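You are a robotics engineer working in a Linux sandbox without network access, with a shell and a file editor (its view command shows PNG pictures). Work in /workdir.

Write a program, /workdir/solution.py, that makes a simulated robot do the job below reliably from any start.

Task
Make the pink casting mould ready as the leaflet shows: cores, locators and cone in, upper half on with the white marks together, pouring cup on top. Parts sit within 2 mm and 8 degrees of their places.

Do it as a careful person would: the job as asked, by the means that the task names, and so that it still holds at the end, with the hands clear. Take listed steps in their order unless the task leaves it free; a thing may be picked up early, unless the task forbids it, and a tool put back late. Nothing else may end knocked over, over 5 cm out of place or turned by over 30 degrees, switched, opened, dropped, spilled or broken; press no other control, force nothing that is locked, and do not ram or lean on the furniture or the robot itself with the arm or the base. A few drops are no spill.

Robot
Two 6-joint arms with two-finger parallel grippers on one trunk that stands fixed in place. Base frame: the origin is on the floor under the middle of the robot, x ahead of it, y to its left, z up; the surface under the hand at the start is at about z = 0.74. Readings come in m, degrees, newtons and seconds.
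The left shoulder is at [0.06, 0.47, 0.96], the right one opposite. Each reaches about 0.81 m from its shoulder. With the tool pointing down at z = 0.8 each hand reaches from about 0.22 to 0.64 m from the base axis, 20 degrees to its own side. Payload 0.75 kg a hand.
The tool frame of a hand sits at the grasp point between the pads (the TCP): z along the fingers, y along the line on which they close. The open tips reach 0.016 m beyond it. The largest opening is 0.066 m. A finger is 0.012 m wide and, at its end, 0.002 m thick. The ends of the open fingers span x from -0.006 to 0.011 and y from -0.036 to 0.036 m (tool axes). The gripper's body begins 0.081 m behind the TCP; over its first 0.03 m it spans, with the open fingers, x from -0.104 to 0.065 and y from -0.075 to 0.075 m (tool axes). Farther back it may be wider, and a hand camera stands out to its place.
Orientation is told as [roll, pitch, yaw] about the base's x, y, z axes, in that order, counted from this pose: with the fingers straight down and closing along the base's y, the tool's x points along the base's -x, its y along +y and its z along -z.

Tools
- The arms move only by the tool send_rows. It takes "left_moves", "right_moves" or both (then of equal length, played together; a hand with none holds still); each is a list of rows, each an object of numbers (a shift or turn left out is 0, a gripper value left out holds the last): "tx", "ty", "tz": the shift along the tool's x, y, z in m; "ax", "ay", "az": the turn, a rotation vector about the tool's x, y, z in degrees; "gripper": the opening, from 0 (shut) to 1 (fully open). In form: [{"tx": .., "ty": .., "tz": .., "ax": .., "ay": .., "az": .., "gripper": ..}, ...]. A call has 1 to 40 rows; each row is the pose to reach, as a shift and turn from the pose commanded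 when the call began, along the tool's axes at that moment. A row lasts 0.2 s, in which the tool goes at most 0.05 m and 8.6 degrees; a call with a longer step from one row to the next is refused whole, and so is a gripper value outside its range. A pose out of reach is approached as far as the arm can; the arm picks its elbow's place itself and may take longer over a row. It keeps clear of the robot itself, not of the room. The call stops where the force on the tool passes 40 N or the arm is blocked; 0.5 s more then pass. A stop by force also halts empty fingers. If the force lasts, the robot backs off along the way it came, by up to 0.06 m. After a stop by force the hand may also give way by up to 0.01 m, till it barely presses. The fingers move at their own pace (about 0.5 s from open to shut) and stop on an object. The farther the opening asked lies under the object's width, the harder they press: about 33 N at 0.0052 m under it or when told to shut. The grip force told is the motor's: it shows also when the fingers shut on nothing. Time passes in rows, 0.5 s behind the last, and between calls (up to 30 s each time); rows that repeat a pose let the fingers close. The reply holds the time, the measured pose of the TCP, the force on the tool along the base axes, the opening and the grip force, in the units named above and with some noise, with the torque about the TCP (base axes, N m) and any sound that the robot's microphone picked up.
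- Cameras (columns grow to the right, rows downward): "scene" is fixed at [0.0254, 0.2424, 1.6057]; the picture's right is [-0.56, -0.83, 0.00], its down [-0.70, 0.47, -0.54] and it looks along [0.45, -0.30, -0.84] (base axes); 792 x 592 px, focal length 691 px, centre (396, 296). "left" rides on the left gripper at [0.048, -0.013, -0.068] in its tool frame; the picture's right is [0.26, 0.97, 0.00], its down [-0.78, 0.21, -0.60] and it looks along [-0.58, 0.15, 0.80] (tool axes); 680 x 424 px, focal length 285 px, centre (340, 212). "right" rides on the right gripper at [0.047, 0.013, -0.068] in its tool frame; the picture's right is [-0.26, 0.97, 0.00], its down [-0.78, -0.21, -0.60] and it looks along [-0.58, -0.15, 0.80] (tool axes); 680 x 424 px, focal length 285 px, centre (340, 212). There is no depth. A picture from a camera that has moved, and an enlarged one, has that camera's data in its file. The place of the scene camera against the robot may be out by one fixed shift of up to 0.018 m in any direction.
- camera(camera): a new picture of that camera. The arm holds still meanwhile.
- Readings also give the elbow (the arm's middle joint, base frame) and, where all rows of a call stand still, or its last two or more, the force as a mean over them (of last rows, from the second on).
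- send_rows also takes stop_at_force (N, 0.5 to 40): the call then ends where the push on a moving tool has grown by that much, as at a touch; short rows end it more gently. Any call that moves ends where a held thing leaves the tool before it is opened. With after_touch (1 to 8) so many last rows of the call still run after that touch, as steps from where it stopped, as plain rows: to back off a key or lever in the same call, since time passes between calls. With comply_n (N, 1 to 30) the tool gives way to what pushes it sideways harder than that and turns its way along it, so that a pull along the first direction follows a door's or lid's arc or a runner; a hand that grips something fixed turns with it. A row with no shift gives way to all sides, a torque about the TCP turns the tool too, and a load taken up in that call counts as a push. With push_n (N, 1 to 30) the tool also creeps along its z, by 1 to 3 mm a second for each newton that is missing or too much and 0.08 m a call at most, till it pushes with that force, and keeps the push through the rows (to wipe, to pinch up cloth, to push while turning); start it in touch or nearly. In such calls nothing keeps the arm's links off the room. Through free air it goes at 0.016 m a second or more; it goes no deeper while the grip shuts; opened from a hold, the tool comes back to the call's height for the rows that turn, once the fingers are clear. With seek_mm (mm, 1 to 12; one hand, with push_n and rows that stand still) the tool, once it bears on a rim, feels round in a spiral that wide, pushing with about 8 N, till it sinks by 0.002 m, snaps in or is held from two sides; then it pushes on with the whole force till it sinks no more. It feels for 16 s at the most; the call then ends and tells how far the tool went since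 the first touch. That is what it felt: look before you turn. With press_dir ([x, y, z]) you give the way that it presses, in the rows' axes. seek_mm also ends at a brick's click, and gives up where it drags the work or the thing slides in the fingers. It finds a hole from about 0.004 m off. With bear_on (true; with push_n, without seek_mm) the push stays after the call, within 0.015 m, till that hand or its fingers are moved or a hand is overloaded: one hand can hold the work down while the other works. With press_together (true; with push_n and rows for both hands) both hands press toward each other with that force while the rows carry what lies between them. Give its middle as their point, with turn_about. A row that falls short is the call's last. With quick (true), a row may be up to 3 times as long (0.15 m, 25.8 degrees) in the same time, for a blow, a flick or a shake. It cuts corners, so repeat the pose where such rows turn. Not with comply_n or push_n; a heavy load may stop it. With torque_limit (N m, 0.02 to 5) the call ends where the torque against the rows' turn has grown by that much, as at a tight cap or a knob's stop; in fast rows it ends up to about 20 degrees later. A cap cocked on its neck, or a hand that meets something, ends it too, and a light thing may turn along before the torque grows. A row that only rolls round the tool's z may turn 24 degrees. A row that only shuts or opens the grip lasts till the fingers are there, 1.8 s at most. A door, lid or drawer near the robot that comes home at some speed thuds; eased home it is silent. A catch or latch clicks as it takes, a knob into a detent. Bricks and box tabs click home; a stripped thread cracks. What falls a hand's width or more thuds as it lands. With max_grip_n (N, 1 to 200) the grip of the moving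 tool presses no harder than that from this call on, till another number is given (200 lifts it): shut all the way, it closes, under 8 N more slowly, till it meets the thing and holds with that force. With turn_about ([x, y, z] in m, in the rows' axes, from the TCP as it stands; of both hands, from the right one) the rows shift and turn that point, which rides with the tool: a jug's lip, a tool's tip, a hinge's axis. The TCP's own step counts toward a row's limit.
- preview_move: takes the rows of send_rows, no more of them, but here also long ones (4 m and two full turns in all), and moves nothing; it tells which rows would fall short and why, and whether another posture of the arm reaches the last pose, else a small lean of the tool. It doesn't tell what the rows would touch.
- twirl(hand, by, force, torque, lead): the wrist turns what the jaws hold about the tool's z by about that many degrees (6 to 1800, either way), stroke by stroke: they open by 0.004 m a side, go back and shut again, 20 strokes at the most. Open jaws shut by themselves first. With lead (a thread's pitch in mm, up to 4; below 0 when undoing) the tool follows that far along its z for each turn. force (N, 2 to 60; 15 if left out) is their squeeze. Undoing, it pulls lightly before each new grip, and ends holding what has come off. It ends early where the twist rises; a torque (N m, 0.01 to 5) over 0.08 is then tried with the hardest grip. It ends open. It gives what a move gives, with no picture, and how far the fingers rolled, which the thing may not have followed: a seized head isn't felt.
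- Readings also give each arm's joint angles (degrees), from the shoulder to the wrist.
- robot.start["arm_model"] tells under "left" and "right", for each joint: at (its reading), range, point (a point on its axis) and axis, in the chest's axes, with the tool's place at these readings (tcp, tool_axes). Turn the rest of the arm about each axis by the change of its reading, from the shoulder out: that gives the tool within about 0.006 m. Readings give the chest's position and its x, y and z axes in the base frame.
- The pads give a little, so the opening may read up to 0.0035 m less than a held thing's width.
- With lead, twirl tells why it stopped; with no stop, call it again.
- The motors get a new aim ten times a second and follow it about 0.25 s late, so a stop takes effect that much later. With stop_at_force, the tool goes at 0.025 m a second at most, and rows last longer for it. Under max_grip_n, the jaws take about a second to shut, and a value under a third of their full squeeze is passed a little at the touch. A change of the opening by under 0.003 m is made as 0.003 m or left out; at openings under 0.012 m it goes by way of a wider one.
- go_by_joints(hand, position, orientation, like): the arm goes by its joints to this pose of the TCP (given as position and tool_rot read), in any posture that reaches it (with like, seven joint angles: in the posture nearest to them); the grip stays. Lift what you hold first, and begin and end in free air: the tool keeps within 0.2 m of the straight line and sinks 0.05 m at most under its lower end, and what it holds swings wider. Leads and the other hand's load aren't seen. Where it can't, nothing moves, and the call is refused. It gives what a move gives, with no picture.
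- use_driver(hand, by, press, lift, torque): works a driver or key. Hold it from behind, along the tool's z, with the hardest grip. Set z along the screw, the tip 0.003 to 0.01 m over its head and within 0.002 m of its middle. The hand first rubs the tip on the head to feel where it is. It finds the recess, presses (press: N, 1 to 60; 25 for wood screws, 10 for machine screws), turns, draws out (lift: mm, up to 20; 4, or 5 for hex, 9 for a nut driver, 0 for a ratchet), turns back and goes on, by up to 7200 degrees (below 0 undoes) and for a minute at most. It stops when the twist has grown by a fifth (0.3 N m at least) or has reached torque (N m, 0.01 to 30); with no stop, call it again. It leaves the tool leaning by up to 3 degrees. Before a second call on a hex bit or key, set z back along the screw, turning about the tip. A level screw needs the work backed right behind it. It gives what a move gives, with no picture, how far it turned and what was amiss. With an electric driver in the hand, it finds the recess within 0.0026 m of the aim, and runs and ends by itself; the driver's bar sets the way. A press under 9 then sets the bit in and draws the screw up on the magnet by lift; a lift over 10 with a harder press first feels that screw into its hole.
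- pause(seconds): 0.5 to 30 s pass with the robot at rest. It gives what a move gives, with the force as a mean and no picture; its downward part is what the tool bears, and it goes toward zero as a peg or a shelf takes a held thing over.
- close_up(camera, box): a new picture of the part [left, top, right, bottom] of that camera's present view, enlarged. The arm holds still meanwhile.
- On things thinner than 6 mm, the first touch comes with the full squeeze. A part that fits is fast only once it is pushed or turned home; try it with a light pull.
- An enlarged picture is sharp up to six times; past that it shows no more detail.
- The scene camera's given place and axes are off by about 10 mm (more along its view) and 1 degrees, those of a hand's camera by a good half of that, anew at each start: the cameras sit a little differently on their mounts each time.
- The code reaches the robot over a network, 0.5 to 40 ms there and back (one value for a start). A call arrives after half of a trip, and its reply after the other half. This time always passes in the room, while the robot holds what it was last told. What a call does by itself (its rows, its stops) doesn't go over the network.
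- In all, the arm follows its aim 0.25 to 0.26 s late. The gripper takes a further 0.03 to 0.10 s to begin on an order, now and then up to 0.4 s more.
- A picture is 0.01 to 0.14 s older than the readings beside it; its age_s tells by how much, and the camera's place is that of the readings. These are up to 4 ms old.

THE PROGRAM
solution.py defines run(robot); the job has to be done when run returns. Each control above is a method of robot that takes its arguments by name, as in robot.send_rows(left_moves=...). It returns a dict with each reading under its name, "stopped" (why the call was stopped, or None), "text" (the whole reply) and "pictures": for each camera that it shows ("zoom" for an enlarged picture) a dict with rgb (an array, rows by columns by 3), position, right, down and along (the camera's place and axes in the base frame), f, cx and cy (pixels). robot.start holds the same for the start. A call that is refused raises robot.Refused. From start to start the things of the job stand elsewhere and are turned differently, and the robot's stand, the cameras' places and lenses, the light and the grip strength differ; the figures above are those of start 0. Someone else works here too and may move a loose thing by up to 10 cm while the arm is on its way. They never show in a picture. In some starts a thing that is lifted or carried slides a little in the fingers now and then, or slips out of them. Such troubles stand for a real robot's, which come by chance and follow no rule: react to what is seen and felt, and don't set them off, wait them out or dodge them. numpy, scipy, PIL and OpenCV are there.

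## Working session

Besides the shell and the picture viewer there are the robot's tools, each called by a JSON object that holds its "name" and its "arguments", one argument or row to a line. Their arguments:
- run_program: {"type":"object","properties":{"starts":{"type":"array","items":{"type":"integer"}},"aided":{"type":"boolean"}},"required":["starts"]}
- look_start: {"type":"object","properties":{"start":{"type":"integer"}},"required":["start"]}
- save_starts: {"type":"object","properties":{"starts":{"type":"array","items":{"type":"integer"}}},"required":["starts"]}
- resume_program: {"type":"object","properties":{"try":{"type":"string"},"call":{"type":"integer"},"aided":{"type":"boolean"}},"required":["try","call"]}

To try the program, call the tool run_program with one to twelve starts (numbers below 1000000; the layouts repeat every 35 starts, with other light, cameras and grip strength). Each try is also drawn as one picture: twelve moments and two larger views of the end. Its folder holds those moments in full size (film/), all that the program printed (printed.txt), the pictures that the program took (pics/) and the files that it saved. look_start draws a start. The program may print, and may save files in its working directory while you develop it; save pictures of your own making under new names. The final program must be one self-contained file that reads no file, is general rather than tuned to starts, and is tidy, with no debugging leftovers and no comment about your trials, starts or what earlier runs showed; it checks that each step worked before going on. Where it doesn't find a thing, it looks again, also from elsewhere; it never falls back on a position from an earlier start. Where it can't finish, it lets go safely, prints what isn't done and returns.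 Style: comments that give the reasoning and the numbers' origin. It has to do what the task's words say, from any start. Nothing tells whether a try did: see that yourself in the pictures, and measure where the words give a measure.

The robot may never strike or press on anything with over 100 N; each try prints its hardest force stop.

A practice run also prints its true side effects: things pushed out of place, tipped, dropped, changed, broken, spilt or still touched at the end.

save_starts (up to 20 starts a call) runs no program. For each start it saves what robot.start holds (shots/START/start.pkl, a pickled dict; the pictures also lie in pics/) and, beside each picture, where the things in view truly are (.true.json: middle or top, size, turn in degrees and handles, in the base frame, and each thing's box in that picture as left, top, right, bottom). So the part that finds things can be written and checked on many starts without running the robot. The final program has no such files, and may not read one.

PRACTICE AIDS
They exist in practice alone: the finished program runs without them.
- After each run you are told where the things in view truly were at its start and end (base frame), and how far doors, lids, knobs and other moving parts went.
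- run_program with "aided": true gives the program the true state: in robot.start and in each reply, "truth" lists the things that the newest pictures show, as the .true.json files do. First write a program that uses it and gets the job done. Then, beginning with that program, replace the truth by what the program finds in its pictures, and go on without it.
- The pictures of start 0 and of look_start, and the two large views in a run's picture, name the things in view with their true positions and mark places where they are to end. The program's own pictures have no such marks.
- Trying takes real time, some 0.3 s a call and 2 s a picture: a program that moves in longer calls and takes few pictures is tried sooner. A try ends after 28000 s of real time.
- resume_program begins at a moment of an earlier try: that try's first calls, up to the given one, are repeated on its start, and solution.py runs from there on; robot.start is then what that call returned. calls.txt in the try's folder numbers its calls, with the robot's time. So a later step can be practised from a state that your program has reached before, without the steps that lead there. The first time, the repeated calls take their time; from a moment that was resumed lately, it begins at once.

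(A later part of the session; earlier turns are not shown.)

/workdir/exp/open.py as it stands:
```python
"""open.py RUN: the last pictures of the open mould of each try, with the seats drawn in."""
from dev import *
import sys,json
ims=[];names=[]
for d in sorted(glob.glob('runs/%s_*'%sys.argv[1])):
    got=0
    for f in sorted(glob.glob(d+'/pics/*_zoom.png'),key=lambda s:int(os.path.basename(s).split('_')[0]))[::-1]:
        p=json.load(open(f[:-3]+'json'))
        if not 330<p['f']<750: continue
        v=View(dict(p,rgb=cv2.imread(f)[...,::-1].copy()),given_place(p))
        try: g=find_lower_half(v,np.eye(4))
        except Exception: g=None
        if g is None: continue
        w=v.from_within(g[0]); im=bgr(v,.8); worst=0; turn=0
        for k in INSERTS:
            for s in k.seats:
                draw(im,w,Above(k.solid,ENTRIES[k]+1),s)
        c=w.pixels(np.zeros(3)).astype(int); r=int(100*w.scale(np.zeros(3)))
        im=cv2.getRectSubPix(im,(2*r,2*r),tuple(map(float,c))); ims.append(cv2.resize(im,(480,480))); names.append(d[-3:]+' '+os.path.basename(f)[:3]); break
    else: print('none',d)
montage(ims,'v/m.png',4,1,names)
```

View /workdir/v/m.png

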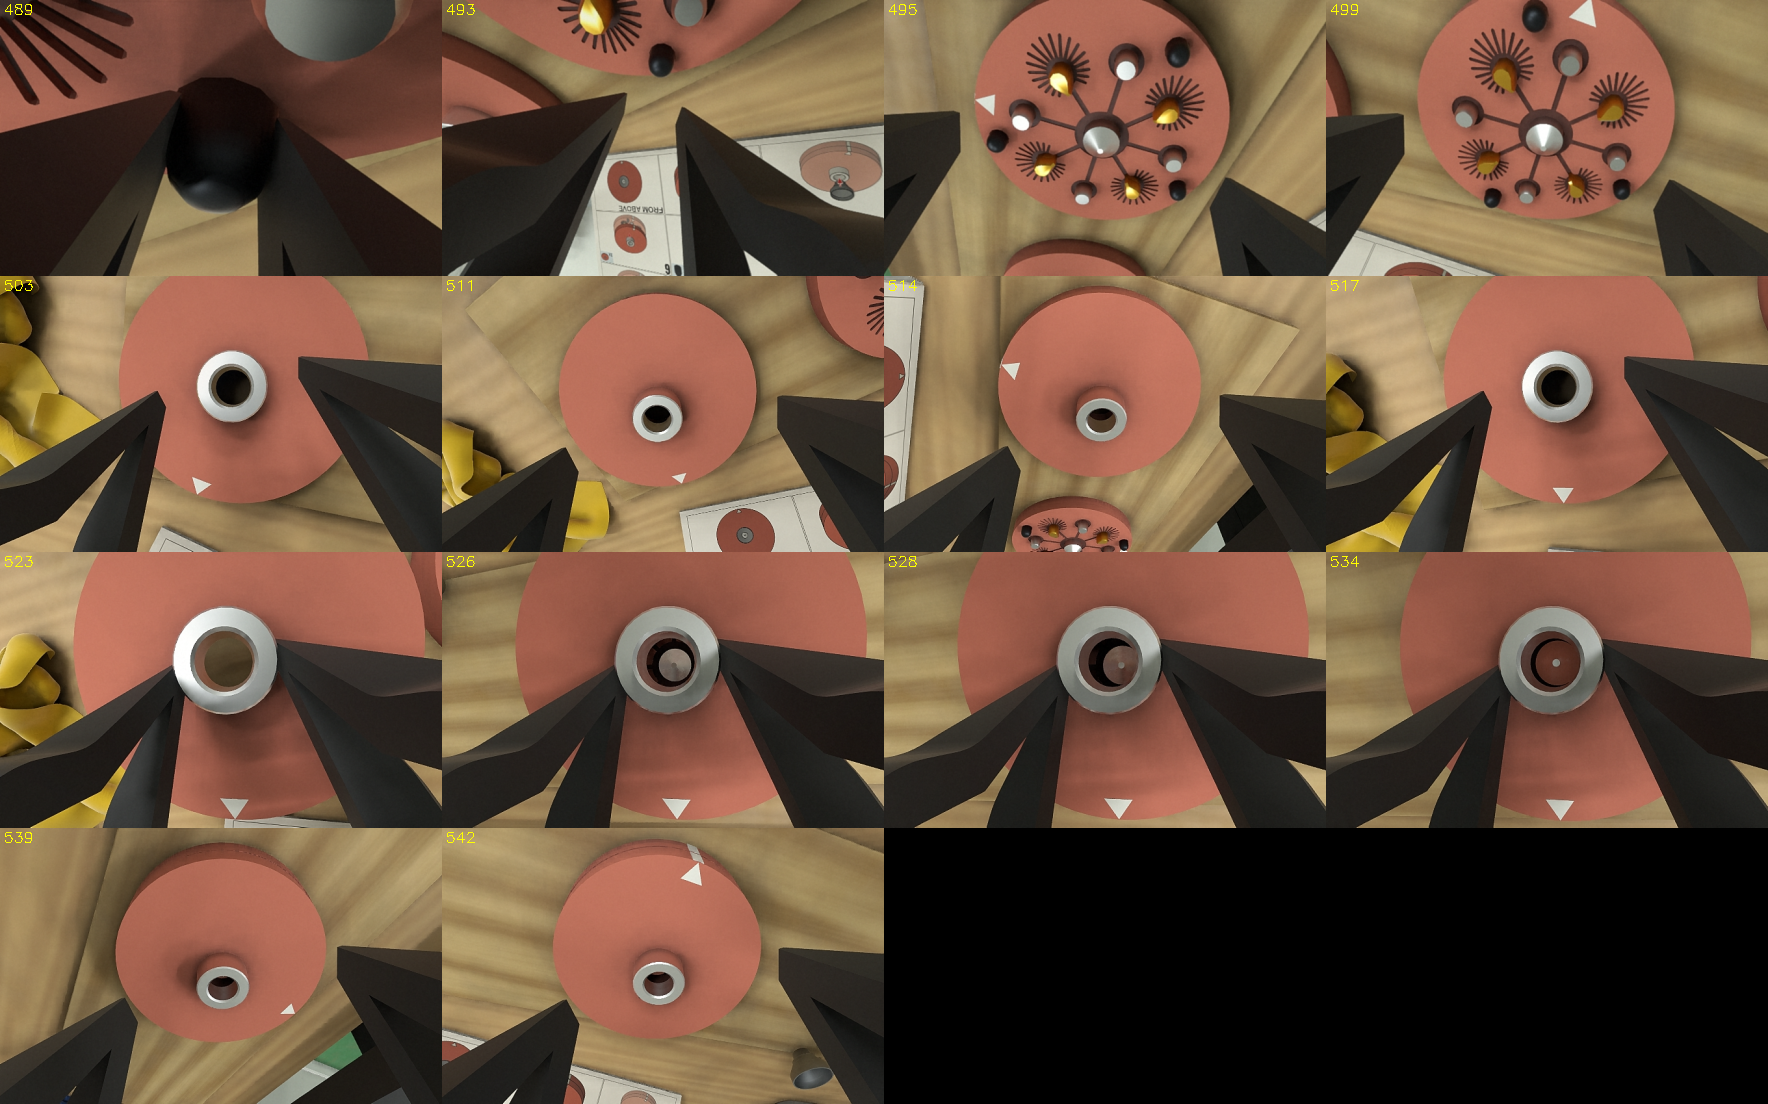

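{"name": "run_program", "arguments": {
  "starts": [162,163,164,165,166,167,168,169,170,171,172,173]
}}

```text
start 162: the program ran to its end; ended at 925 s after 610 calls; force stops 0; side effects: none; picture: runs/037_start162/film.png
truly, at the start (base frame, m): lower mould half middle [0.46, -0.073, 0.762], turned -90.0 degrees; drop core middle [0.382, 0.062, 0.763], turned -80.0 degrees; drop core middle [0.576, -0.084, 0.763], turned 108.0 degrees; drop core middle [0.351, 0.123, 0.763], turned 96.0 degrees; drop core middle [0.591, -0.046, 0.751], turned 137.0 degrees; round core middle [0.347, 0.067, 0.763], turned -103.0 degrees; round core middle [0.572, 0.159, 0.763], turned -162.0 degrees; round core middle [0.561, 0.126, 0.763], turned 22.0 degrees; round core middle [0.492, 0.054, 0.763], turned -69.0 degrees; domed locator middle [0.448, 0.231, 0.762], turned -87.0 degrees; domed locator middle [0.426, 0.054, 0.762], turned 121.0 degrees; domed locator middle [0.347, 0.012, 0.762], turned 86.0 degrees; spreader cone middle [0.305, -0.035, 0.75], turned 110.0 degrees; upper mould half middle [0.422, -0.307, 0.773], turned 10.0 degrees; pouring cup middle [0.496, 0.162, 0.775], turned 99.0 degrees; mould board middle [0.46, -0.073, 0.753], turned -90.0 degrees
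truly, at the end (base frame, m): lower mould half middle [0.46, -0.071, 0.762], turned -90.0 degrees; spreader cone middle [0.461, -0.071, 0.778], turned -109.0 degrees; upper mould half middle [0.46, -0.072, 0.793], turned -90.0 degrees; pouring cup middle [0.46, -0.071, 0.823], turned 53.0 degrees; folded work t-shirt middle [0.472, 0.441, 0.769], turned -89.0 degrees; folded work t-shirt middle [0.478, 0.433, 0.749], turned -91.0 degrees; polishing cloth middle [0.508, -0.547, 0.756], its own corners [[0.424, -0.513, 0.741], [0.404, -0.595, 0.742], [0.574, -0.545, 0.741], [0.545, -0.422, 0.741]], 32% lying open

start 163: the program ran to its end; ended at 883 s after 581 calls; force stops 0; side effects: none; picture: runs/037_start163/film.png
truly, at the start (base frame, m): lower mould half middle [0.418, -0.063, 0.762], turned -177.0 degrees; drop core middle [0.337, 0.06, 0.763], turned -79.0 degrees; drop core middle [0.297, -0.056, 0.763], turned -72.0 degrees; drop core middle [0.394, 0.218, 0.763], turned 96.0 degrees; drop core middle [0.41, 0.108, 0.763], turned 141.0 degrees; round core middle [0.477, 0.077, 0.763], turned 125.0 degrees; round core middle [0.556, 0.233, 0.747], turned 90.0 degrees; round core middle [0.432, 0.225, 0.763], turned -102.0 degrees; round core middle [0.439, 0.06, 0.763], turned -89.0 degrees; domed locator middle [0.496, 0.144, 0.762], turned -95.0 degrees; domed locator middle [0.412, 0.075, 0.762], turned 97.0 degrees; domed locator middle [0.297, 0.109, 0.762], turned -103.0 degrees; spreader cone middle [0.531, 0.081, 0.764], turned 118.0 degrees; upper mould half middle [0.418, -0.3, 0.773], turned -54.0 degrees; pouring cup middle [0.484, 0.206, 0.775], turned -89.0 degrees; mould board middle [0.416, -0.075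, 0.753], turned -89.0 degrees
truly, at the end (base frame, m): lower mould half middle [0.418, -0.062, 0.762], turned -176.0 degrees; spreader cone middle [0.418, -0.062, 0.778], turned 105.0 degrees; upper mould half middle [0.418, -0.062, 0.793], turned -177.0 degrees; pouring cup middle [0.418, -0.061, 0.823], turned 170.0 degrees; folded work t-shirt middle [0.422, 0.441, 0.769], turned -89.0 degrees; folded work t-shirt middle [0.428, 0.433, 0.749], turned -91.0 degrees; polishing cloth middle [0.458, -0.547, 0.756], its own corners [[0.374, -0.513, 0.741], [0.354, -0.595, 0.742], [0.524, -0.545, 0.741], [0.495, -0.422, 0.741]], 32% lying open
The round core has slipped out of the fingers; looking for it.
The locator has slipped out of the fingers; looking for it.

start 164: the program ran to its end; ended at 941 s after 596 calls; force stops 0; side effects: none; picture: runs/037_start164/film.png
truly, at the start (base frame, m): lower mould half middle [0.46, -0.073, 0.762], turned -90.0 degrees; drop core middle [0.382, 0.062, 0.763], turned -80.0 degrees; drop core middle [0.454, 0.1, 0.763], turned -112.0 degrees; drop core middle [0.357, 0.123, 0.763], turned -180.0 degrees; drop core middle [0.342, 0.064, 0.763], turned 56.0 degrees; round core middle [0.346, -0.178, 0.763], turned 58.0 degrees; round core middle [0.597, 0.2, 0.747], turned 91.0 degrees; round core middle [0.464, 0.193, 0.763], turned -33.0 degrees; round core middle [0.484, 0.062, 0.763], turned -90.0 degrees; domed locator middle [0.415, 0.165, 0.762], turned 106.0 degrees; domed locator middle [0.443, 0.044, 0.762], turned 15.0 degrees; domed locator middle [0.332, -0.038, 0.75], turned -69.0 degrees; spreader cone middle [0.593, 0.029, 0.757], turned -71.0 degrees; upper mould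 half middle [0.521, -0.297, 0.773], turned -10.0 degrees; pouring cup middle [0.572, 0.135, 0.775], turned 133.0 degrees; folded work t-shirt middle [0.472, 0.441, 0.769], turned -89.0 degrees
truly, at the end (base frame, m): lower mould half middle [0.461, -0.072, 0.762], turned -90.0 degrees; spreader cone middle [0.461, -0.072, 0.778], turned -74.0 degrees; upper mould half middle [0.462, -0.071, 0.793], turned -90.0 degrees; pouring cup middle [0.462, -0.072, 0.823], turned 141.0 degrees; folded work t-shirt middle [0.472, 0.441, 0.769], turned -89.0 degrees; folded work t-shirt middle [0.478, 0.433, 0.749], turned -91.0 degrees; polishing cloth middle [0.508, -0.547, 0.756], its own corners [[0.424, -0.513, 0.741], [0.404, -0.595, 0.742], [0.574, -0.545, 0.741], [0.545, -0.422, 0.741]], 32% lying open

start 165: the program ran to its end; ended at 858 s after 555 calls; force stops 0; side effects: none; picture: runs/037_start165/film.png
truly, at the start (base frame, m): lower mould half middle [0.41, -0.073, 0.762], turned -90.0 degrees; drop core middle [0.332, 0.062, 0.763], turned -80.0 degrees; drop core middle [0.497, 0.104, 0.763], turned 93.0 degrees; drop core middle [0.42, 0.213, 0.763], turned 52.0 degrees; drop core middle [0.278, -0.083, 0.751], turned -163.0 degrees; round core middle [0.297, -0.034, 0.763], turned 42.0 degrees; round core middle [0.427, 0.174, 0.763], turned -103.0 degrees; round core middle [0.501, 0.157, 0.763], turned -44.0 degrees; round core middle [0.434, 0.062, 0.763], turned -90.0 degrees; domed locator middle [0.352, 0.168, 0.762], turned 112.0 degrees; domed locator middle [0.382, 0.062, 0.762], turned -90.0 degrees; domed locator middle [0.538, 0.088, 0.75], turned -58.0 degrees; spreader cone middle [0.276, 0.049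, 0.757], turned -132.0 degrees; upper mould half middle [0.445, -0.285, 0.773], turned 10.0 degrees; pouring cup middle [0.48, 0.207, 0.775], turned -90.0 degrees; mould board middle [0.41, -0.073, 0.753], turned -90.0 degrees
truly, at the end (base frame, m): lower mould half middle [0.409, -0.072, 0.762], turned -91.0 degrees; spreader cone middle [0.408, -0.072, 0.778], turned -175.0 degrees; upper mould half middle [0.408, -0.072, 0.793], turned -91.0 degrees; pouring cup middle [0.408, -0.072, 0.823], turned -54.0 degrees; folded work t-shirt middle [0.422, 0.441, 0.769], turned -89.0 degrees; folded work t-shirt middle [0.428, 0.433, 0.749], turned -91.0 degrees; polishing cloth middle [0.458, -0.547, 0.756], its own corners [[0.374, -0.513, 0.741], [0.354, -0.595, 0.742], [0.524, -0.545, 0.741], [0.495, -0.422, 0.741]], 32% lying open

start 166: the program ran to its end; ended at 1081 s after 705 calls; force stops 0; side effects: none; picture: runs/037_start166/film.png
truly, at the start (base frame, m): lower mould half middle [0.41, -0.073, 0.762], turned -90.0 degrees; drop core middle [0.339, 0.073, 0.763], turned 122.0 degrees; drop core middle [0.497, 0.065, 0.763], turned -73.0 degrees; drop core middle [0.302, 0.223, 0.763], turned 26.0 degrees; drop core middle [0.543, 0.038, 0.746], turned -91.0 degrees; round core middle [0.279, -0.049, 0.751], turned -114.0 degrees; round core middle [0.401, 0.23, 0.763], turned 23.0 degrees; round core middle [0.42, 0.176, 0.763], turned 103.0 degrees; round core middle [0.426, 0.052, 0.763], turned -163.0 degrees; domed locator middle [0.295, 0.152, 0.762], turned -105.0 degrees; domed locator middle [0.382, 0.062, 0.762], turned -90.0 degrees; domed locator middle [0.556, -0.144, 0.747], turned -90.0 degrees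; spreader cone middle [0.566, -0.06, 0.75], turned -14.0 degrees; upper mould half middle [0.41, -0.298, 0.773], turned -55.0 degrees; pouring cup middle [0.48, 0.207, 0.775], turned -90.0 degrees; mould board middle [0.41, -0.073, 0.753], turned -90.0 degrees
truly, at the end (base frame, m): lower mould half middle [0.411, -0.073, 0.762], turned -89.0 degrees; spreader cone middle [0.411, -0.073, 0.778], turned 159.0 degrees; upper mould half middle [0.412, -0.073, 0.793], turned -89.0 degrees; pouring cup middle [0.412, -0.073, 0.823], turned 169.0 degrees; folded work t-shirt middle [0.422, 0.441, 0.769], turned -89.0 degrees; folded work t-shirt middle [0.428, 0.433, 0.749], turned -91.0 degrees; polishing cloth middle [0.458, -0.547, 0.756], its own corners [[0.374, -0.513, 0.741], [0.354, -0.595, 0.742], [0.524, -0.545, 0.741], [0.495, -0.422, 0.741]], 32% lying open

start 167: the program ran to its end; ended at 912 s after 617 calls; force stops 0; side effects: none; picture: runs/037_start167/film.png
truly, at the start (base frame, m): lower mould half middle [0.41, -0.023, 0.762], turned -90.0 degrees; drop core middle [0.332, 0.112, 0.763], turned -80.0 degrees; drop core middle [0.44, 0.257, 0.763], turned 99.0 degrees; drop core middle [0.547, -0.004, 0.751], turned 30.0 degrees; round core middle [0.33, 0.159, 0.763], turned -90.0 degrees; round core middle [0.266, 0.193, 0.747], turned -90.0 degrees; round core middle [0.401, 0.225, 0.763], turned 104.0 degrees; round core middle [0.434, 0.112, 0.763], turned -90.0 degrees; domed locator middle [0.459, 0.217, 0.762], turned -19.0 degrees; domed locator middle [0.382, 0.112, 0.762], turned -90.0 degrees; domed locator middle [0.545, 0.161, 0.75], turned -177.0 degrees; spreader cone middle [0.545, 0.107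, 0.757], turned -98.0 degrees; upper mould half middle [0.445, -0.251, 0.773], turned 106.0 degrees; pouring cup middle [0.523, 0.231, 0.775], turned 153.0 degrees; mould board middle [0.41, -0.023, 0.753], turned -90.0 degrees; folded work t-shirt middle [0.422, 0.491, 0.769], turned -89.0 degrees
truly, at the end (base frame, m): lower mould half middle [0.411, -0.023, 0.762], turned -90.0 degrees; spreader cone middle [0.41, -0.023, 0.778], turned -106.0 degrees; upper mould half middle [0.41, -0.023, 0.793], turned -90.0 degrees; pouring cup middle [0.41, -0.023, 0.823], turned -111.0 degrees; folded work t-shirt middle [0.428, 0.483, 0.749], turned -91.0 degrees; polishing cloth middle [0.458, -0.497, 0.756], its own corners [[0.374, -0.463, 0.741], [0.354, -0.545, 0.742], [0.524, -0.495, 0.741], [0.495, -0.372, 0.741]], 32% lying open
The cone has slipped out of the fingers; looking for it.

start 168: the program ran to its end; ended at 964 s after 622 calls; force stops 0; side effects: none; picture: runs/037_start168/film.png
truly, at the start (base frame, m): lower mould half middle [0.458, -0.075, 0.762], turned -90.0 degrees; drop core middle [0.393, 0.048, 0.763], turned 8.0 degrees; drop core middle [0.345, -0.013, 0.763], turned -85.0 degrees; drop core middle [0.35, 0.142, 0.763], turned -71.0 degrees; drop core middle [0.362, 0.109, 0.763], turned 78.0 degrees; round core middle [0.571, -0.067, 0.763], turned -28.0 degrees; round core middle [0.325, 0.19, 0.747], turned -90.0 degrees; round core middle [0.517, 0.147, 0.763], turned -143.0 degrees; round core middle [0.482, 0.06, 0.763], turned -90.0 degrees; domed locator middle [0.398, 0.13, 0.762], turned -104.0 degrees; domed locator middle [0.444, 0.069, 0.762], turned -117.0 degrees; domed locator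 middle [0.292, -0.116, 0.747], turned -50.0 degrees; spreader cone middle [0.527, 0.053, 0.764], turned -80.0 degrees; upper mould half middle [0.511, -0.301, 0.773], turned 84.0 degrees; pouring cup middle [0.527, 0.205, 0.775], turned -90.0 degrees; mould board middle [0.458, -0.075, 0.753], turned -90.0 degrees
truly, at the end (base frame, m): lower mould half middle [0.459, -0.075, 0.762], turned -90.0 degrees; upper mould half middle [0.459, -0.075, 0.793], turned -90.0 degrees; pouring cup middle [0.459, -0.075, 0.823], turned -41.0 degrees; folded work t-shirt middle [0.472, 0.441, 0.769], turned -89.0 degrees; folded work t-shirt middle [0.478, 0.433, 0.749], turned -91.0 degrees; polishing cloth middle [0.508, -0.547, 0.756], its own corners [[0.424, -0.513, 0.741], [0.404, -0.595, 0.742], [0.574, -0.545, 0.741], [0.545, -0.422, 0.741]], 32% lying open

start 169: the program ran to its end; ended at 815 s after 529 calls; force stops 0; side effects: none; picture: runs/037_start169/film.png
truly, at the start (base frame, m): lower mould half middle [0.41, -0.073, 0.762], turned -90.0 degrees; drop core middle [0.321, 0.048, 0.763], turned 86.0 degrees; drop core middle [0.297, -0.077, 0.763], turned -57.0 degrees; drop core middle [0.324, 0.142, 0.763], turned 140.0 degrees; drop core middle [0.511, 0.057, 0.763], turned 9.0 degrees; round core middle [0.274, 0.033, 0.751], turned -58.0 degrees; round core middle [0.413, 0.158, 0.763], turned 124.0 degrees; round core middle [0.282, 0.242, 0.751], turned -6.0 degrees; round core middle [0.356, 0.046, 0.763], turned 126.0 degrees; domed locator middle [0.367, 0.157, 0.762], turned -170.0 degrees; domed locator middle [0.397, 0.076, 0.762], turned -64.0 degrees; domed locator middle [0.529, 0.1, 0.762], turned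 178.0 degrees; spreader cone middle [0.34, 0.089, 0.764], turned -133.0 degrees; upper mould half middle [0.41, -0.298, 0.773], turned -55.0 degrees; pouring cup middle [0.48, 0.162, 0.775], turned 119.0 degrees; mould board middle [0.41, -0.073, 0.753], turned -90.0 degrees
truly, at the end (base frame, m): lower mould half middle [0.41, -0.073, 0.762], turned -90.0 degrees; spreader cone middle [0.41, -0.074, 0.778], turned -168.0 degrees; upper mould half middle [0.41, -0.073, 0.793], turned -90.0 degrees; pouring cup middle [0.409, -0.073, 0.823], turned -164.0 degrees; folded work t-shirt middle [0.422, 0.441, 0.769], turned -89.0 degrees; folded work t-shirt middle [0.428, 0.433, 0.749], turned -91.0 degrees; polishing cloth middle [0.458, -0.547, 0.756], its own corners [[0.374, -0.513, 0.741], [0.354, -0.595, 0.742], [0.524, -0.545, 0.741], [0.495, -0.422, 0.741]], 32% lying open

start 170: the program ran to its end; ended at 943 s after 601 calls; force stops 0; side effects: none; picture: runs/037_start170/film.png
truly, at the start (base frame, m): lower mould half middle [0.41, -0.023, 0.762], turned -90.0 degrees; drop core middle [0.332, 0.112, 0.763], turned -80.0 degrees; drop core middle [0.272, 0.067, 0.745], turned 90.0 degrees; drop core middle [0.428, 0.236, 0.763], turned 122.0 degrees; drop core middle [0.482, 0.154, 0.763], turned 80.0 degrees; round core middle [0.291, -0.101, 0.763], turned 45.0 degrees; round core middle [0.439, 0.278, 0.763], turned 128.0 degrees; round core middle [0.298, 0.278, 0.763], turned 86.0 degrees; round core middle [0.427, 0.102, 0.763], turned 73.0 degrees; domed locator middle [0.308, 0.176, 0.762], turned -106.0 degrees; domed locator middle [0.382, 0.112, 0.762], turned -90.0 degrees; domed locator middle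 [0.295, 0.011, 0.762], turned 161.0 degrees; spreader cone middle [0.525, 0.137, 0.764], turned 64.0 degrees; upper mould half middle [0.41, -0.248, 0.773], turned -55.0 degrees; pouring cup middle [0.529, 0.248, 0.775], turned 36.0 degrees; mould board middle [0.41, -0.023, 0.753], turned -90.0 degrees
truly, at the end (base frame, m): lower mould half middle [0.411, -0.024, 0.762], turned -90.0 degrees; spreader cone middle [0.41, -0.024, 0.778], turned 51.0 degrees; upper mould half middle [0.41, -0.024, 0.793], turned -90.0 degrees; pouring cup middle [0.41, -0.024, 0.823], turned 38.0 degrees; folded work t-shirt middle [0.422, 0.491, 0.769], turned -89.0 degrees; folded work t-shirt middle [0.428, 0.483, 0.749], turned -91.0 degrees; polishing cloth middle [0.458, -0.497, 0.756], its own corners [[0.374, -0.463, 0.741], [0.354, -0.545, 0.742], [0.524, -0.495, 0.741], [0.495, -0.372, 0.741]], 32% lying open
The drop core has slipped out of the fingers; looking for it.

start 171: the program ran to its end; ended at 783 s after 546 calls; force stops 0; side effects: none; picture: runs/037_start171/film.png
truly, at the start (base frame, m): lower mould half middle [0.324, -0.016, 0.762], turned -93.0 degrees; drop core middle [0.45, 0.064, 0.763], turned 50.0 degrees; drop core middle [0.384, 0.158, 0.763], turned -115.0 degrees; drop core middle [0.412, 0.269, 0.763], turned 47.0 degrees; drop core middle [0.549, 0.046, 0.751], turned -160.0 degrees; round core middle [0.465, 0.118, 0.763], turned 90.0 degrees; round core middle [0.353, 0.21, 0.763], turned 1.0 degrees; round core middle [0.361, 0.277, 0.763], turned 57.0 degrees; round core middle [0.338, 0.116, 0.763], turned -136.0 degrees; domed locator middle [0.494, 0.222, 0.762], turned 77.0 degrees; domed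 locator middle [0.403, 0.099, 0.762], turned -16.0 degrees; domed locator middle [0.517, 0.088, 0.762], turned 108.0 degrees; spreader cone middle [0.488, 0.05, 0.764], turned -100.0 degrees; upper mould half middle [0.461, -0.264, 0.773], turned -90.0 degrees; pouring cup middle [0.572, 0.27, 0.76], turned -3.0 degrees; mould board middle [0.41, -0.023, 0.753], turned -90.0 degrees
truly, at the end (base frame, m): lower mould half middle [0.323, -0.015, 0.762], turned -92.0 degrees; upper mould half middle [0.322, -0.015, 0.793], turned -93.0 degrees; pouring cup middle [0.323, -0.016, 0.823], turned -49.0 degrees; folded work t-shirt middle [0.422, 0.491, 0.769], turned -89.0 degrees; folded work t-shirt middle [0.428, 0.483, 0.749], turned -91.0 degrees; polishing cloth middle [0.458, -0.497, 0.756], its own corners [[0.374, -0.463, 0.741], [0.354, -0.545, 0.742], [0.524, -0.495, 0.741], [0.495, -0.372, 0.741]], 32% lying open

start 172: the program ran to its end; ended at 1344 s after 806 calls; force stops 0; side effects: none; picture: runs/037_start172/film.png
truly, at the start (base frame, m): lower mould half middle [0.46, -0.073, 0.762], turned -90.0 degrees; drop core middle [0.382, 0.062, 0.763], turned -80.0 degrees; drop core middle [0.321, 0.026, 0.751], turned -76.0 degrees; drop core middle [0.356, 0.237, 0.763], turned -76.0 degrees; drop core middle [0.328, -0.02, 0.745], turned 87.0 degrees; round core middle [0.523, 0.062, 0.763], turned 21.0 degrees; round core middle [0.479, 0.205, 0.763], turned 120.0 degrees; round core middle [0.312, 0.149, 0.747], turned -91.0 degrees; round core middle [0.484, 0.062, 0.763], turned -90.0 degrees; domed locator middle [0.43, 0.233, 0.762], turned 85.0 degrees; domed locator middle [0.432, 0.062, 0.762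], turned -90.0 degrees; domed locator middle [0.488, -0.196, 0.762], turned -130.0 degrees; spreader cone middle [0.434, 0.102, 0.764], turned -91.0 degrees; upper mould half middle [0.509, -0.322, 0.773], turned -92.0 degrees; pouring cup middle [0.568, 0.182, 0.775], turned 117.0 degrees; mould board middle [0.46, -0.073, 0.753], turned -90.0 degrees
truly, at the end (base frame, m): lower mould half middle [0.46, -0.077, 0.762], turned -89.0 degrees; spreader cone middle [0.459, -0.077, 0.778], turned -133.0 degrees; upper mould half middle [0.46, -0.076, 0.793], turned -89.0 degrees; pouring cup middle [0.46, -0.076, 0.823], turned 71.0 degrees; folded work t-shirt middle [0.472, 0.441, 0.769], turned -89.0 degrees; folded work t-shirt middle [0.478, 0.433, 0.749], turned -91.0 degrees; polishing cloth middle [0.508, -0.547, 0.756], its own corners [[0.424, -0.513, 0.741], [0.404, -0.595, 0.742], [0.574, -0.545, 0.741], [0.545, -0.422, 0.741]], 32% lying open
The cone has slipped out of the fingers; looking for it.
The drop core is not where it was seen; looking for it.
The drop core has slipped out of the fingers; looking for it.
The drop core is not where it was seen; looking for it.
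The drop core is not where it was seen; looking for it.

start 173: the program ran to its end; ended at 1246 s after 809 calls; force stops 0; side effects: none; picture: runs/037_start173/film.png
truly, at the start (base frame, m): lower mould half middle [0.46, -0.023, 0.762], turned -90.0 degrees; drop core middle [0.382, 0.112, 0.763], turned -80.0 degrees; drop core middle [0.342, 0.153, 0.763], turned 109.0 degrees; drop core middle [0.538, 0.203, 0.763], turned -48.0 degrees; drop core middle [0.571, 0.16, 0.763], turned -173.0 degrees; round core middle [0.322, 0.077, 0.747], turned -89.0 degrees; round core middle [0.39, 0.244, 0.763], turned -70.0 degrees; round core middle [0.497, 0.221, 0.763], turned 13.0 degrees; round core middle [0.468, 0.09, 0.763], turned -36.0 degrees; domed locator middle [0.431, 0.282, 0.762], turned 129.0 degrees; domed locator middle [0.432, 0.112, 0.762], turned -90.0 degrees; domed locator middle [0.627, -0.073, 0.747], turned 118.0 degrees; spreader cone middle [0.542, 0.109, 0.764], turned -46.0 degrees; upper mould half middle [0.493, -0.262, 0.773], turned 95.0 degrees; pouring cup middle [0.562, 0.269, 0.775], turned -176.0 degrees; mould board middle [0.46, -0.023, 0.753], turned -90.0 degrees
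truly, at the end (base frame, m): lower mould half middle [0.455, -0.016, 0.762], turned -86.0 degrees; spreader cone middle [0.456, -0.016, 0.778], turned -48.0 degrees; upper mould half middle [0.456, -0.015, 0.793], turned -86.0 degrees; pouring cup middle [0.456, -0.015, 0.823], turned -143.0 degrees; folded work t-shirt middle [0.472, 0.491, 0.769], turned -89.0 degrees; folded work t-shirt middle [0.478, 0.483, 0.749], turned -91.0 degrees; polishing cloth middle [0.508, -0.497, 0.756], its own corners [[0.424, -0.463, 0.741], [0.404, -0.545, 0.742], [0.574, -0.495, 0.741], [0.545, -0.372, 0.741]], 32% lying open
The drop core is not where it was seen; looking for it.
The drop core is not where it was seen; looking for it.
The drop core is not where it was seen; looking for it.
```

```bash
cd /workdir && md5sum solution.py && ./py exp/open.py 037; ls -la v/m.png
```

```text
fe20e4375e1ee9f0f9749eb537f21566  solution.py
-rw-r--r-- 1 agent agent 3373032 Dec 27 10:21 v/m.png
```

View /workdir/v/m.png

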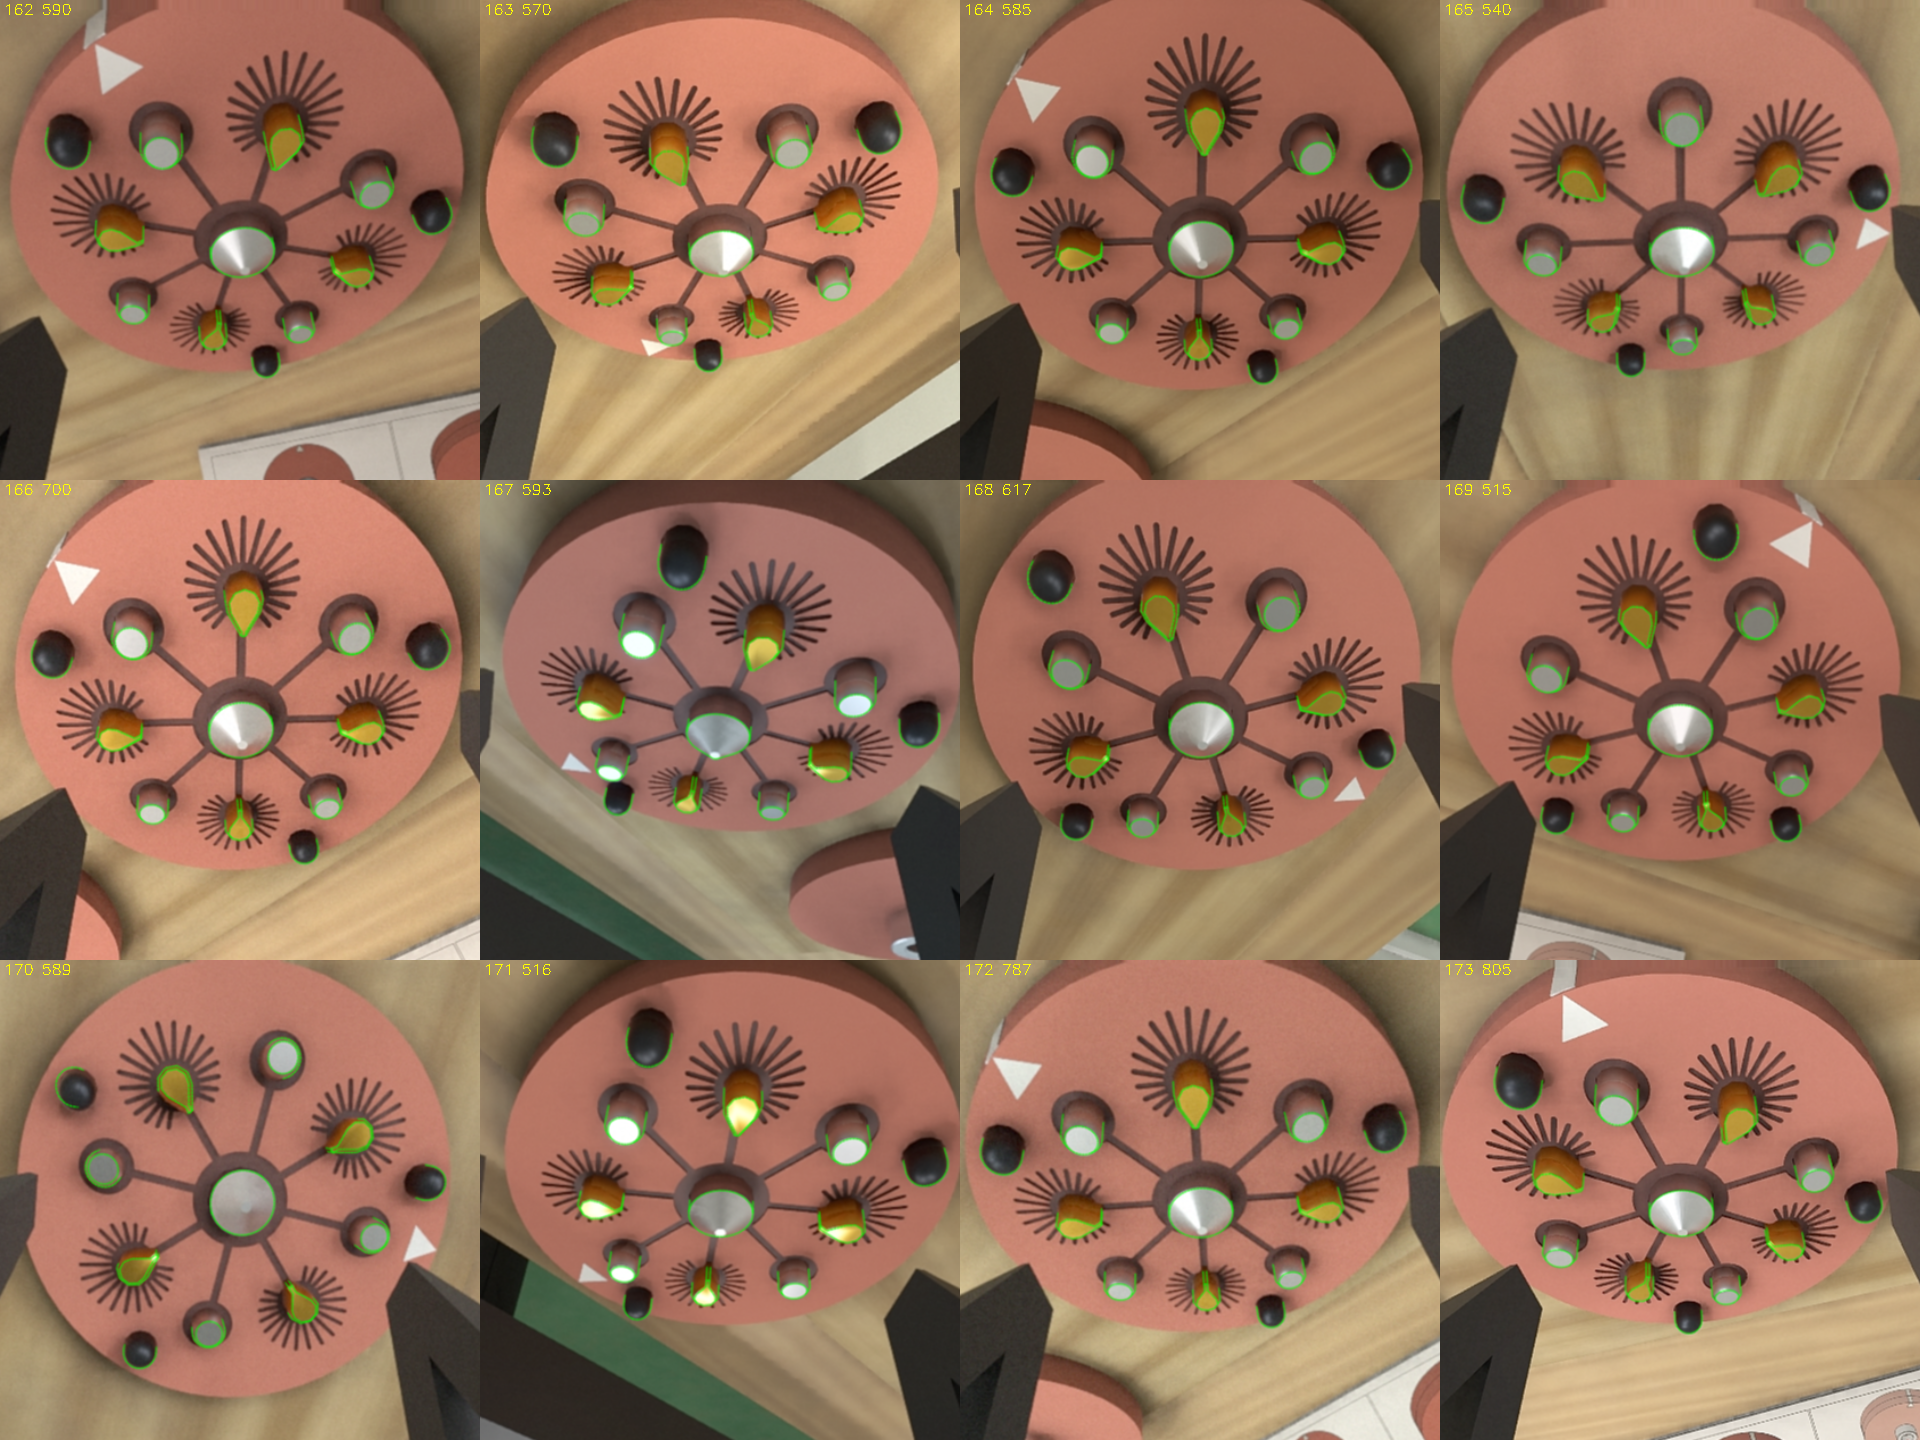

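```bash
cd /workdir && ls v | grep -i -E "leaf|sheet" ; ls; sed -n 1,40p solution.py; grep -n -i "leaflet" solution.py; wc solution.py
```

```text
build.py
cal1.py
cal2.py
cal3.py
core.py
dev.py
e1.py
e2.py
e3.py
e4.py
e5.py
e6.py
ed.py
exp
fing.py
geo1.py
lead1.py
lib.py
log.txt
marks.pkl
montage.py
old
pics
py
runs
shots
show.py
shp.py
solution.py
src
start0
sv.py
t1.py
t2.py
t3.py
t4.py
trk.py
truth.py
v
"""Make the pink casting mould ready, in the leaflet's order: the cone, four drop cores, four round
cores and three locators into the lower half, then the upper half, then the pouring cup.

The holes leave well under a millimetre of play, while the hands lie several millimetres and degrees
from where they are read. So all is measured with the hand cameras: each arm is calibrated on the
lower half's engraving, and before a part goes in, one camera measures both it and its hole. Parts
may be moved or slip, so every step ends with a check, and what has gone missing is searched for.
"""

import copy

import cv2
import numpy as np
from scipy.spatial.transform import Rotation

# ---------------------------------------------------------------------------
# Frames. Lengths are in millimetres and angles in degrees. A frame is a 4 x 4
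# matrix; the helpers also take whole arrays of them.
# ---------------------------------------------------------------------------

X, Y, Z = range(3)
DOWN = np.array([0, 0, -1.0])


def shift(x=0.0, y=0.0, z=0.0):
    x, y, z = np.broadcast_arrays(x, y, z)
    frame = np.tile(np.eye(4), x.shape + (1, 1))
    frame[..., :3, 3] = np.stack([x, y, z], -1)
    return frame


def shift_to(point):
    return shift(*np.moveaxis(np.asarray(point, float), -1, 0))


def about(axis, degrees):
    angle = np.radians(degrees)
    frame = np.tile(np.eye(4), angle.shape + (1, 1))
    a, b = (axis + 1) % 3, (axis + 2) % 3
    frame[..., a, a] = frame[..., b, b] = np.cos(angle)
1:"""Make the pink casting mould ready, in the leaflet's order: the cone, four drop cores, four round
341:LEAFLET_ORDER = [*INSERTS, UPPER, CUP]
1241:CLOTH_TOP, LEAFLET_TOP = 800.0, 1000.0
1317:        # Till it is mapped, all is taken to be as high as the cup, with the leaflet at the back.
1318:        self.fixed = self.with_robot(np.where(MAP_POINTS[..., X] > 690, LEAFLET_TOP, CLOTH_TOP))
1352:        # Marks on the robot or the leaflet are no parts, and nothing is fetched from 800 mm away.
1374:        # Behind the board stands the leaflet, which leans back by 30 degrees; then comes a bin.
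1376:        leaflet = (TABLE_TOP + 4 + 1.8 * (x - foot)).clip(max=LEAFLET_TOP)
1377:        slope = np.where(y < 260, leaflet, LEAFLET_TOP)
1518:HOLDS = {kind: Holds(kind) for kind in LEAFLET_ORDER}
1946:            if any(self.missing(kind) for kind in LEAFLET_ORDER):
1963:            count = sum(self.missing(kind) for kind in LEAFLET_ORDER if kind is not UPPER)
2126:        return [kind for kind in LEAFLET_ORDER if self.scene.empty_seats(kind)]
  2456  14513 118902 solution.py
```

View /workdir/start0/pics/000_scene.png

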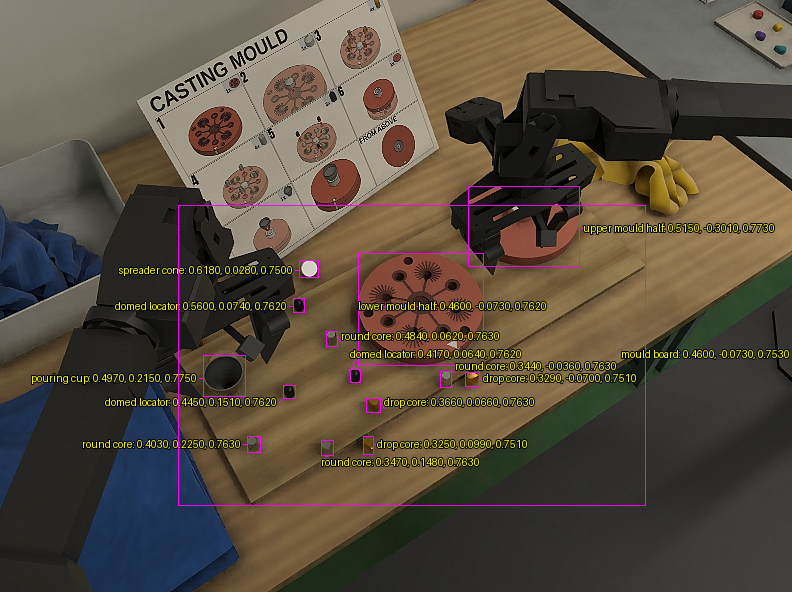

